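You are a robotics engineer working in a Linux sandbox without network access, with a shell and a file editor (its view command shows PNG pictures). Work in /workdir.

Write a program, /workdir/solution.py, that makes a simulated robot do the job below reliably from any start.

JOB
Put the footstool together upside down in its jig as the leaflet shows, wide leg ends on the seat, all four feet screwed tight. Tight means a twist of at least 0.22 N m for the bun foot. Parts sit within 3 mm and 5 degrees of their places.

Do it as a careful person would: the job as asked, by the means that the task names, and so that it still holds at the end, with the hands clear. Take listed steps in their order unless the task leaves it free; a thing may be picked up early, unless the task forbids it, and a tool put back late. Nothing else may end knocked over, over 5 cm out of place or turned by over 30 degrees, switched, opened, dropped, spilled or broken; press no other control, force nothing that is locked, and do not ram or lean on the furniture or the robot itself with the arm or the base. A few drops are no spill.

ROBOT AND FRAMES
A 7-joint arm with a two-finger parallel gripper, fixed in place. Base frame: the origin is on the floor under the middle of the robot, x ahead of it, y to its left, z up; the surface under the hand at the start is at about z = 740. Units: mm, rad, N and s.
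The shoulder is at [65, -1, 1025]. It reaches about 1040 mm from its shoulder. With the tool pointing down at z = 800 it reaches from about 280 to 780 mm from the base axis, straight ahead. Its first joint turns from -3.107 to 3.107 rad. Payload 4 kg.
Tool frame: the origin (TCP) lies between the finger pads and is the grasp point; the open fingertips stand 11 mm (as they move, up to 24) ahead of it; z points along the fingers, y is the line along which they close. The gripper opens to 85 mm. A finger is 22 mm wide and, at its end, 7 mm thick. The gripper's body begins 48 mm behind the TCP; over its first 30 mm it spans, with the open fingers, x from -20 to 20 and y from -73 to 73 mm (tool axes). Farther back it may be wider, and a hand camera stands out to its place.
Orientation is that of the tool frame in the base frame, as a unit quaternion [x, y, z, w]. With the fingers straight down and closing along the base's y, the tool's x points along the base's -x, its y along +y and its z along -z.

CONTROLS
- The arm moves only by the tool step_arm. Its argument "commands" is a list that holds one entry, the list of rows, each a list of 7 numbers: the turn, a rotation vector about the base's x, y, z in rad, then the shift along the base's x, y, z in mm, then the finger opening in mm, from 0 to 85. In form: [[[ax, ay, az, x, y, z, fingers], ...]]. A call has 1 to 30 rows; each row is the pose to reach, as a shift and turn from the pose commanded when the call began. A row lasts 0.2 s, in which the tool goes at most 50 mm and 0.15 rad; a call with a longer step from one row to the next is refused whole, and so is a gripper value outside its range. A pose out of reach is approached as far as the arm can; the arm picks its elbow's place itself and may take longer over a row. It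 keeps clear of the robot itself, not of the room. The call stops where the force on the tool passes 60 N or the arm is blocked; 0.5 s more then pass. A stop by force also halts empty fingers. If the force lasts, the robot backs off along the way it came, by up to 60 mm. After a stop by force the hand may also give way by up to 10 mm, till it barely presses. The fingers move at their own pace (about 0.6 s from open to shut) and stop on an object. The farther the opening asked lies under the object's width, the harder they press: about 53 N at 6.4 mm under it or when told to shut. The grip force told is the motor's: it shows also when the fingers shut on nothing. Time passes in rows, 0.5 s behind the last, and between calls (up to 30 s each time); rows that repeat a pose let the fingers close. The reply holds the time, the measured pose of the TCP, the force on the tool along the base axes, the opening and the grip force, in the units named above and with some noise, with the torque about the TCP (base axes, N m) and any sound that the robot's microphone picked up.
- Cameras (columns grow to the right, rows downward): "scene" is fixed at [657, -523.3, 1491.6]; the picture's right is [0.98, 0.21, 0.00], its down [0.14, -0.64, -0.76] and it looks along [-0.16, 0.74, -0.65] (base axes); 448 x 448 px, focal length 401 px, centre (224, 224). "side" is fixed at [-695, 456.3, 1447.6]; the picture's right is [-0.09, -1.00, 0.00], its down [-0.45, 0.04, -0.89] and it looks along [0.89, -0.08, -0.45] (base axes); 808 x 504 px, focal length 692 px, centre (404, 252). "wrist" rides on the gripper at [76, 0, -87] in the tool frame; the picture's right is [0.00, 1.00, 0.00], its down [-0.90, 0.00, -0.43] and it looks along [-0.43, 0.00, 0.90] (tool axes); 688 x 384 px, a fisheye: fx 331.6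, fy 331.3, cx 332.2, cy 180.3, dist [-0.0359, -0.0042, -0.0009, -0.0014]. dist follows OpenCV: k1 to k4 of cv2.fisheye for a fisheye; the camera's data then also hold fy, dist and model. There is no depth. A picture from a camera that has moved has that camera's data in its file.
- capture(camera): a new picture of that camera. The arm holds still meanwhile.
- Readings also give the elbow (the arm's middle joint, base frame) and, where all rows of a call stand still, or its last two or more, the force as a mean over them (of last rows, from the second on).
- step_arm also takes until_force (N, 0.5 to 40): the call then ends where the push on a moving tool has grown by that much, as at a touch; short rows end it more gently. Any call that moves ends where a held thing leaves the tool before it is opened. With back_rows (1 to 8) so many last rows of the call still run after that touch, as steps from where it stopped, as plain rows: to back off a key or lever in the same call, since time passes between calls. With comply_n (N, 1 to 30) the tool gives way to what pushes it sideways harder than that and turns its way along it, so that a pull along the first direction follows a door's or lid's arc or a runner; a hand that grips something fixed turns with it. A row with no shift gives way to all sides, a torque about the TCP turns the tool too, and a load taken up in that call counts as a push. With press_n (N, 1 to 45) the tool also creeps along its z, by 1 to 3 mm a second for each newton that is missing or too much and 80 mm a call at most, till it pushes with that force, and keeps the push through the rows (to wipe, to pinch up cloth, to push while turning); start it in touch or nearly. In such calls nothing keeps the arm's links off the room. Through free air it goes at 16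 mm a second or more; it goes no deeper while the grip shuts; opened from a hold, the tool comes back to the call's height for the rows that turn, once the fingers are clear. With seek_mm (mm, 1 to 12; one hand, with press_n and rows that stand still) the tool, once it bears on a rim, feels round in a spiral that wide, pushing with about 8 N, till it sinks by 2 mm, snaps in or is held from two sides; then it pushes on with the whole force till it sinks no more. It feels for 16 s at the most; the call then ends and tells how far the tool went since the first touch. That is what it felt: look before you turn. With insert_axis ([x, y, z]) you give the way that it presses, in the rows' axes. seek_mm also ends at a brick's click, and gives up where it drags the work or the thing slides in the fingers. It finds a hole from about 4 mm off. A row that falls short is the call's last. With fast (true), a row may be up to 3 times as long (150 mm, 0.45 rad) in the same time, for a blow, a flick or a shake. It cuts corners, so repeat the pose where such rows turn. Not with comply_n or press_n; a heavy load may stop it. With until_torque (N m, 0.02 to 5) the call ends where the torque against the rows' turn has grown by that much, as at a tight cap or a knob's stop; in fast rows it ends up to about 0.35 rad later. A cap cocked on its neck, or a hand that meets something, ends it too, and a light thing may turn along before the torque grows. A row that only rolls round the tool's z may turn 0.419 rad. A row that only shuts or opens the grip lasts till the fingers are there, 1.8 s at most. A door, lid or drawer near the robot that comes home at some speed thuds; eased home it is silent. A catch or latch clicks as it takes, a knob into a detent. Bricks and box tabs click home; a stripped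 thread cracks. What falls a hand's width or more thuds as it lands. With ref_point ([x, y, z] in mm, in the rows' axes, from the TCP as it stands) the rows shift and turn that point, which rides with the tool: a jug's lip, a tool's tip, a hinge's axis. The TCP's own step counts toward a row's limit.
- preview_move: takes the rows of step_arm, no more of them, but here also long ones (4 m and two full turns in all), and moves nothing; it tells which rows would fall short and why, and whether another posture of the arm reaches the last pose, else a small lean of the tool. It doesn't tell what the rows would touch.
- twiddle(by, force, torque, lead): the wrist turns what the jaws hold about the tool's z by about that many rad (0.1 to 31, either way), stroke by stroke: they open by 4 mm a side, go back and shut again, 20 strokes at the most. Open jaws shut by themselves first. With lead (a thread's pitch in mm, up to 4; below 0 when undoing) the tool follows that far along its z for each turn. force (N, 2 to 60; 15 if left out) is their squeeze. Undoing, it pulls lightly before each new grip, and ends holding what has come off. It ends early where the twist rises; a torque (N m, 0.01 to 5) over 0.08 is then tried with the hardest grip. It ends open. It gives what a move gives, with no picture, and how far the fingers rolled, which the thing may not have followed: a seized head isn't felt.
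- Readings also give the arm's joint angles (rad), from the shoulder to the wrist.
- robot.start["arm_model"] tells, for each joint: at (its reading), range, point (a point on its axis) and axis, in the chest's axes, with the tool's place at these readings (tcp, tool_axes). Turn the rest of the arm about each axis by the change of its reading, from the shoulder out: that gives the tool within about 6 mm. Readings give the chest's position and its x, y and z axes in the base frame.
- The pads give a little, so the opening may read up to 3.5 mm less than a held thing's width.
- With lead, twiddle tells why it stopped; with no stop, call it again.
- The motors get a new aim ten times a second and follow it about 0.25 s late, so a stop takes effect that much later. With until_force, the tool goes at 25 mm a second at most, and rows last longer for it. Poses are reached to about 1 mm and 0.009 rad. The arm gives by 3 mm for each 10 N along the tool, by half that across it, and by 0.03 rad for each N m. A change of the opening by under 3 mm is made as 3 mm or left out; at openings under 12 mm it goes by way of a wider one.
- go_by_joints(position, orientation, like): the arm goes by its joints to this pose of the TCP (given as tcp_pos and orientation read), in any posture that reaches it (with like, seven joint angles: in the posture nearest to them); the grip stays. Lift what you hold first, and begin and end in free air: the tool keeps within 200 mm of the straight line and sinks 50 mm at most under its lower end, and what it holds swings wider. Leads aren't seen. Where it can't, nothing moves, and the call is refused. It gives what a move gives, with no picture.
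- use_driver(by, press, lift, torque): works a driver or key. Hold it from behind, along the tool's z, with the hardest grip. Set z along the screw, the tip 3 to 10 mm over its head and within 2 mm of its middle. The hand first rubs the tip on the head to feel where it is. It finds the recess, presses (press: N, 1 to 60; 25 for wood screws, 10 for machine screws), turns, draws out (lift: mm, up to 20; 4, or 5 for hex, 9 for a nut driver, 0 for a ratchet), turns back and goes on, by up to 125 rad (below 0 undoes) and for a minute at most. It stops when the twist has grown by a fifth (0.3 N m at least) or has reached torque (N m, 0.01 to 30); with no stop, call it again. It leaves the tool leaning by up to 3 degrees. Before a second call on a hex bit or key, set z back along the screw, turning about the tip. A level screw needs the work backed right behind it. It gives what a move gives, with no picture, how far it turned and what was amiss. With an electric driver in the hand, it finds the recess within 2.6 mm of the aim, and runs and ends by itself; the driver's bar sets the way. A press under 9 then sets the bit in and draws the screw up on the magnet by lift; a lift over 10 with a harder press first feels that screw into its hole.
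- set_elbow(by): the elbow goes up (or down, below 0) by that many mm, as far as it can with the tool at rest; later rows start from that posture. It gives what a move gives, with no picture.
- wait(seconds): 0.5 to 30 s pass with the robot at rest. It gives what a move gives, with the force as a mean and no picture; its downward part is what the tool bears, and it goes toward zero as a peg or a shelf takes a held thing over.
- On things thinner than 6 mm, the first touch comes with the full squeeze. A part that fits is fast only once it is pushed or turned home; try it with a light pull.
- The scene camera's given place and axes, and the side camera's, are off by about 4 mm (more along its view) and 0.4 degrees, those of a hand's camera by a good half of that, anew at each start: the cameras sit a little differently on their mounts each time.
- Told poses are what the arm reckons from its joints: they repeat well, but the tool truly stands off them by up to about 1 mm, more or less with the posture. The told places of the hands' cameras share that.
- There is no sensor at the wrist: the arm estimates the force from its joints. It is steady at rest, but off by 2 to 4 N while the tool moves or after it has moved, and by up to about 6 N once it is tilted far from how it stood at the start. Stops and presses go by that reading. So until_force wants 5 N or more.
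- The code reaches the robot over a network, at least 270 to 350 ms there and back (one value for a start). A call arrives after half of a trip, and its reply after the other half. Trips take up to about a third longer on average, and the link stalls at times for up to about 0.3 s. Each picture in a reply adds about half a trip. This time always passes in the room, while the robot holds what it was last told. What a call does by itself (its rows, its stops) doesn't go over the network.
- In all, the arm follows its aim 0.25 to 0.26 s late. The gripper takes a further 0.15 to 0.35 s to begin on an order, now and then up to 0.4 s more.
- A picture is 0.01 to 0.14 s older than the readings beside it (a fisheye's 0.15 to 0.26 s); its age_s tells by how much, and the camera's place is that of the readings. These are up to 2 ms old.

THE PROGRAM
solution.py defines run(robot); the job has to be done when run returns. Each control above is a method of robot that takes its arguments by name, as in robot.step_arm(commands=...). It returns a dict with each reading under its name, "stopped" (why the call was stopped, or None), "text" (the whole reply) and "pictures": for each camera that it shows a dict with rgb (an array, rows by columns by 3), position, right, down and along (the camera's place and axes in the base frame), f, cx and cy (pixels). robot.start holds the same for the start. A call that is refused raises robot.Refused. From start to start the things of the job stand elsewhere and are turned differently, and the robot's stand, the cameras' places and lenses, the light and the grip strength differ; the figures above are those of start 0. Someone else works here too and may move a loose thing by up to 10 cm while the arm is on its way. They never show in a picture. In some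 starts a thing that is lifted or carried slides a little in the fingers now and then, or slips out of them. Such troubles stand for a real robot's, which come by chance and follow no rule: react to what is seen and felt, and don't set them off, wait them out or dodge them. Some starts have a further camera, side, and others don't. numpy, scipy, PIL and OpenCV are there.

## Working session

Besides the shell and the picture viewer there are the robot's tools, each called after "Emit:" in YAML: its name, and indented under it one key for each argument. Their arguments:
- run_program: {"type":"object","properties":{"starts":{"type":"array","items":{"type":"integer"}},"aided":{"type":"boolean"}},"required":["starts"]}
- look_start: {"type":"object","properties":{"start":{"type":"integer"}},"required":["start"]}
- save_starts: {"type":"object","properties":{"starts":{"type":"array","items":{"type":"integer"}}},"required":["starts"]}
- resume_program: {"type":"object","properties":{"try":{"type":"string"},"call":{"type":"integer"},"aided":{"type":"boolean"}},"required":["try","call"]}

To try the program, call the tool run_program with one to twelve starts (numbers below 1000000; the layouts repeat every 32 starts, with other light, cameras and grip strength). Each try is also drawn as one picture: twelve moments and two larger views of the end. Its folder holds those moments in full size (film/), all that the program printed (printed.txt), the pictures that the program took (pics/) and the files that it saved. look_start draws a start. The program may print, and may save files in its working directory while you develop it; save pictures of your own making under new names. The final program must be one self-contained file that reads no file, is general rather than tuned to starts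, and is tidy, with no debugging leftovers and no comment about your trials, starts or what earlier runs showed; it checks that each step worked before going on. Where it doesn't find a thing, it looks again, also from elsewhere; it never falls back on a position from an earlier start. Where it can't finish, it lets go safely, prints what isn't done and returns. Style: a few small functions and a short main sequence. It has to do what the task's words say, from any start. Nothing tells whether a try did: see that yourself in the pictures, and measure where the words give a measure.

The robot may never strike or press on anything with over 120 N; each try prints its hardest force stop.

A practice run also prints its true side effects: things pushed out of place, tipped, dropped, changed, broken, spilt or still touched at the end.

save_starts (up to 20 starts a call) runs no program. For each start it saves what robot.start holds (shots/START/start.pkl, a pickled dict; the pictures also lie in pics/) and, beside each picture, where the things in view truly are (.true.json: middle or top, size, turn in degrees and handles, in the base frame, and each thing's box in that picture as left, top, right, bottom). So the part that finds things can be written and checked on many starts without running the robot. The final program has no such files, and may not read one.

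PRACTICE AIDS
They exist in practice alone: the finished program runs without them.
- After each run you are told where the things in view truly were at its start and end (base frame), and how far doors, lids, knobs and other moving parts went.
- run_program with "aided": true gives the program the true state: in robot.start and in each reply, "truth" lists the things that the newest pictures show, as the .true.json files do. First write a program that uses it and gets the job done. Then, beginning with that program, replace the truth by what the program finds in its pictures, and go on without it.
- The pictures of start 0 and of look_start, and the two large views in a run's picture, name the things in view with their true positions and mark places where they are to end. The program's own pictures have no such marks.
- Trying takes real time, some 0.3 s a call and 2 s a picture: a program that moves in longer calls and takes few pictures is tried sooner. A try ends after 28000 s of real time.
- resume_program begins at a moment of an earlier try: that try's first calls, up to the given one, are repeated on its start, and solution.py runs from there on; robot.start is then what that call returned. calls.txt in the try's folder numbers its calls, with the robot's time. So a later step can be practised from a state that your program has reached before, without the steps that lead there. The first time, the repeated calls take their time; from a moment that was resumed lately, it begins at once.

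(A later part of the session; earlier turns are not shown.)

View /workdir/runs/025_start205/film.png

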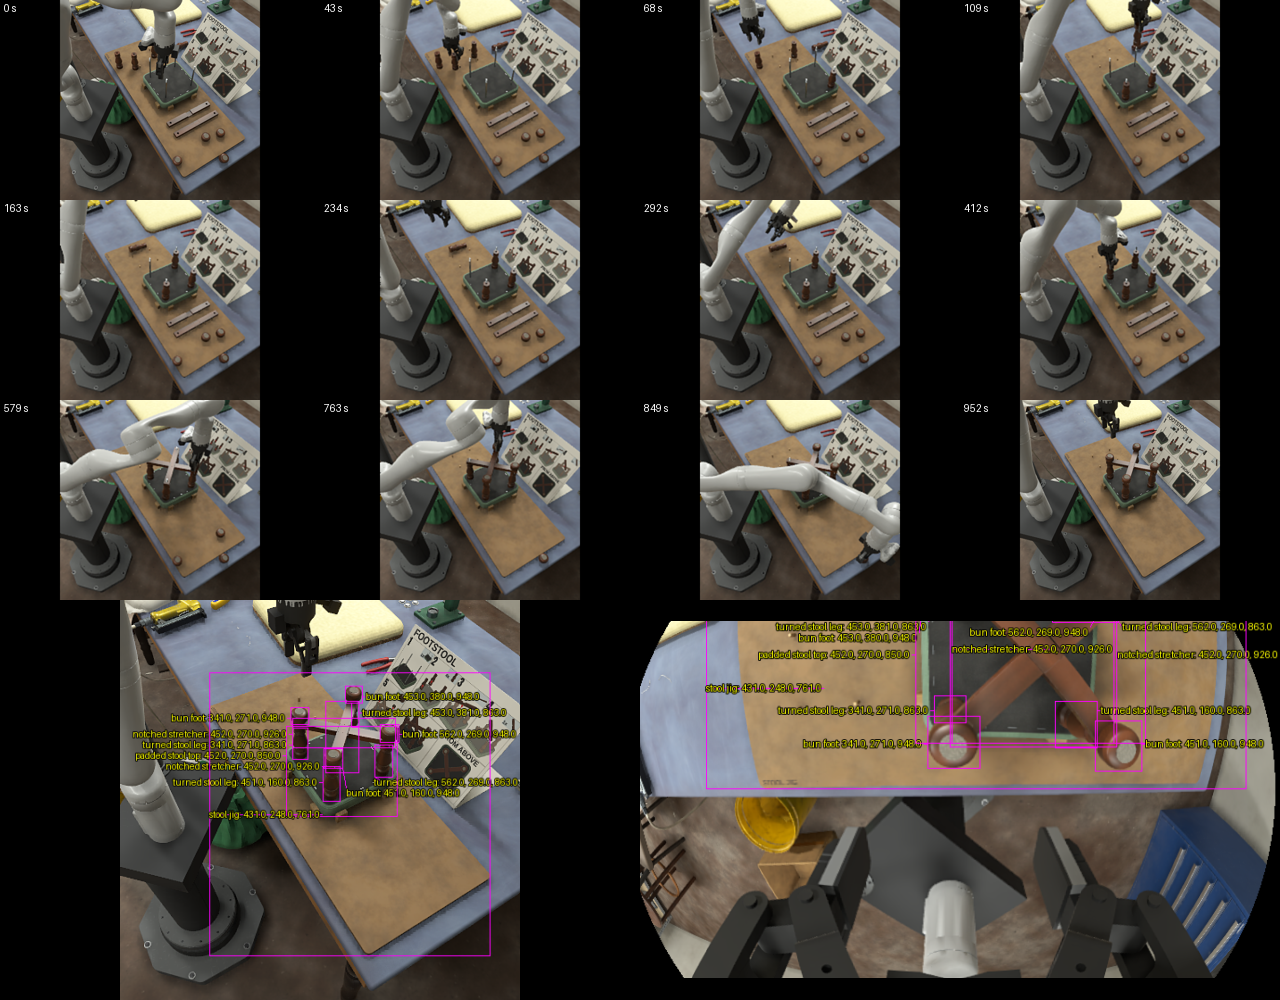

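View /workdir/runs/025_start222/film.png

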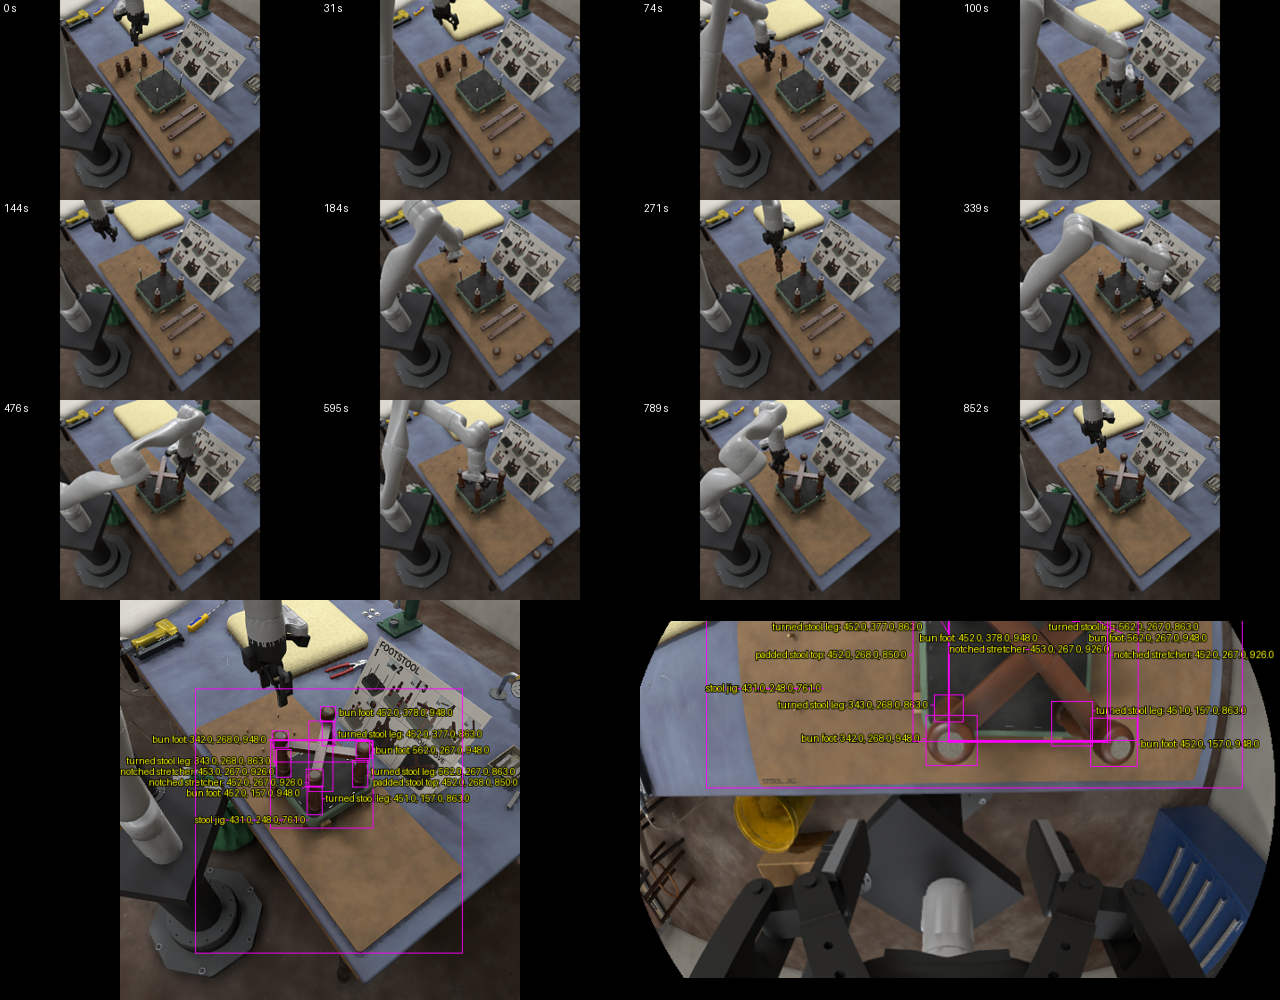

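```bash
cd /workdir && cmp solution.py tmp/final_v7.py && echo same && wc -l solution.py && python3 -m py_compile solution.py && echo compiles && grep -nE "open\(|np\.load|pickle|imwrite|imread|truth|\.save\(" solution.py; grep -nE "^(import|from) " solution.py; sed -n '1,30p' solution.py; tail -n 70 solution.py
```

```text
same
1300 solution.py
compiles
6:from collections import namedtuple
7:from contextlib import suppress
8:from itertools import product
10:import cv2
11:import numpy as np
12:from scipy.spatial.transform import Rotation
"""Assembles the footstool upside down in its jig: four legs, two stretchers, four screwed-on feet.

Poses are 4x4 matrices in the base frame (mm). The seat's frame has x away from the robot, y to
its left and z up from the cloth. Parts are found by fitting their outlines to the wrist pictures.
"""
from collections import namedtuple
from contextlib import suppress
from itertools import product

import cv2
import numpy as np
from scipy.spatial.transform import Rotation

UP = np.array([0.0, 0.0, 1.0])
WOOD, DARK, GREEN = range(3)


# ---------------------------------------------------------------- geometry

def frame(place=(0, 0, 0), turn=(0, 0, 0)):
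    """Pose from a place and a rotation vector."""
    pose = np.eye(4)
    pose[:3, :3], pose[:3, 3] = cv2.Rodrigues(np.array(turn, float))[0], place
    return pose


def carry(pose, points):
    return np.asarray(points, float) @ pose[:3, :3].T + pose[:3, 3]


    def place(turn):
        return tool[:3, 3] - min(turn * PITCH / 2 / np.pi, THREAD) * UP

    arm.opening = 60
    bench.travel(tool)
    for _ in range(7):
        arm.spin(2.9, place(rolled), (52, 39.5))
        rolled += arm.spin(-2.9, place(rolled + 5), (39.5, 39.5), until_torque=0.5)
        if rolled * PITCH / 2 / np.pi > THREAD - 0.2:
            break
    for torque in (0.45, 0.45, 0.4, 0.35, 0.3):
        arm.note(bench.robot.twiddle(by=4, force=25, torque=torque, lead=PITCH))
        tight = "rose to the torque" in arm.stopped
        if tight:
            break
    arm.spin(0, arm.aim[:3, 3], (60, 60))
    return tight and seen_at(bench, FOOT, raised(goal, -THREAD))


def fasten(bench, goal):
    for _ in range(3):
        try:
            if screw(bench, goal):
                return True
        except Upset:
            recover(bench)
    return False


def assemble(bench):
    """Does the leaflet's steps in their order; returns the step that failed, or None."""
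    if not find_seat(bench):
        return "finding the seat"
    rods = lattice((ROD, -ROD), (-ROD, ROD))
    for rod in rods:
        if not install(bench, LEG, frame((*rod, 55)), (0, 300)):
            return "setting the legs on their rods"
    for notch_up, angle in ((True, -np.pi / 4), (False, np.pi / 4)):
        if not install(bench, STRETCHER, frame(118 * UP, angle * UP), (-10, -230), notch_up):
            return "laying the stretchers on the legs"
    for rod in rods:
        if not (install(bench, FOOT, frame((*rod, 145)), (-20, -380)) and fasten(bench, frame((*rod, 145)))):
            return "screwing on the feet"
    return None


def finish(bench):
    """Sets down what the hand still holds and takes the hand clear."""
    for _ in range(4):
        with suppress(Upset, bench.robot.Refused):
            if bench.arm.held:
                park(bench)
        with suppress(bench.robot.Refused):
            recover(bench)
        if not bench.arm.held:
            break


def run(robot):
    bench = Bench(robot)
    try:
        failed = assemble(bench)
    except (Upset, robot.Refused) as trouble:
        failed = f"the step under way ({trouble})"
    if bench.seat is not None:
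        finish(bench)
    if failed:
        print(f"Not done: {failed}, and what follows it.")
    else:
        print("The footstool is assembled and its feet are tight.")
```

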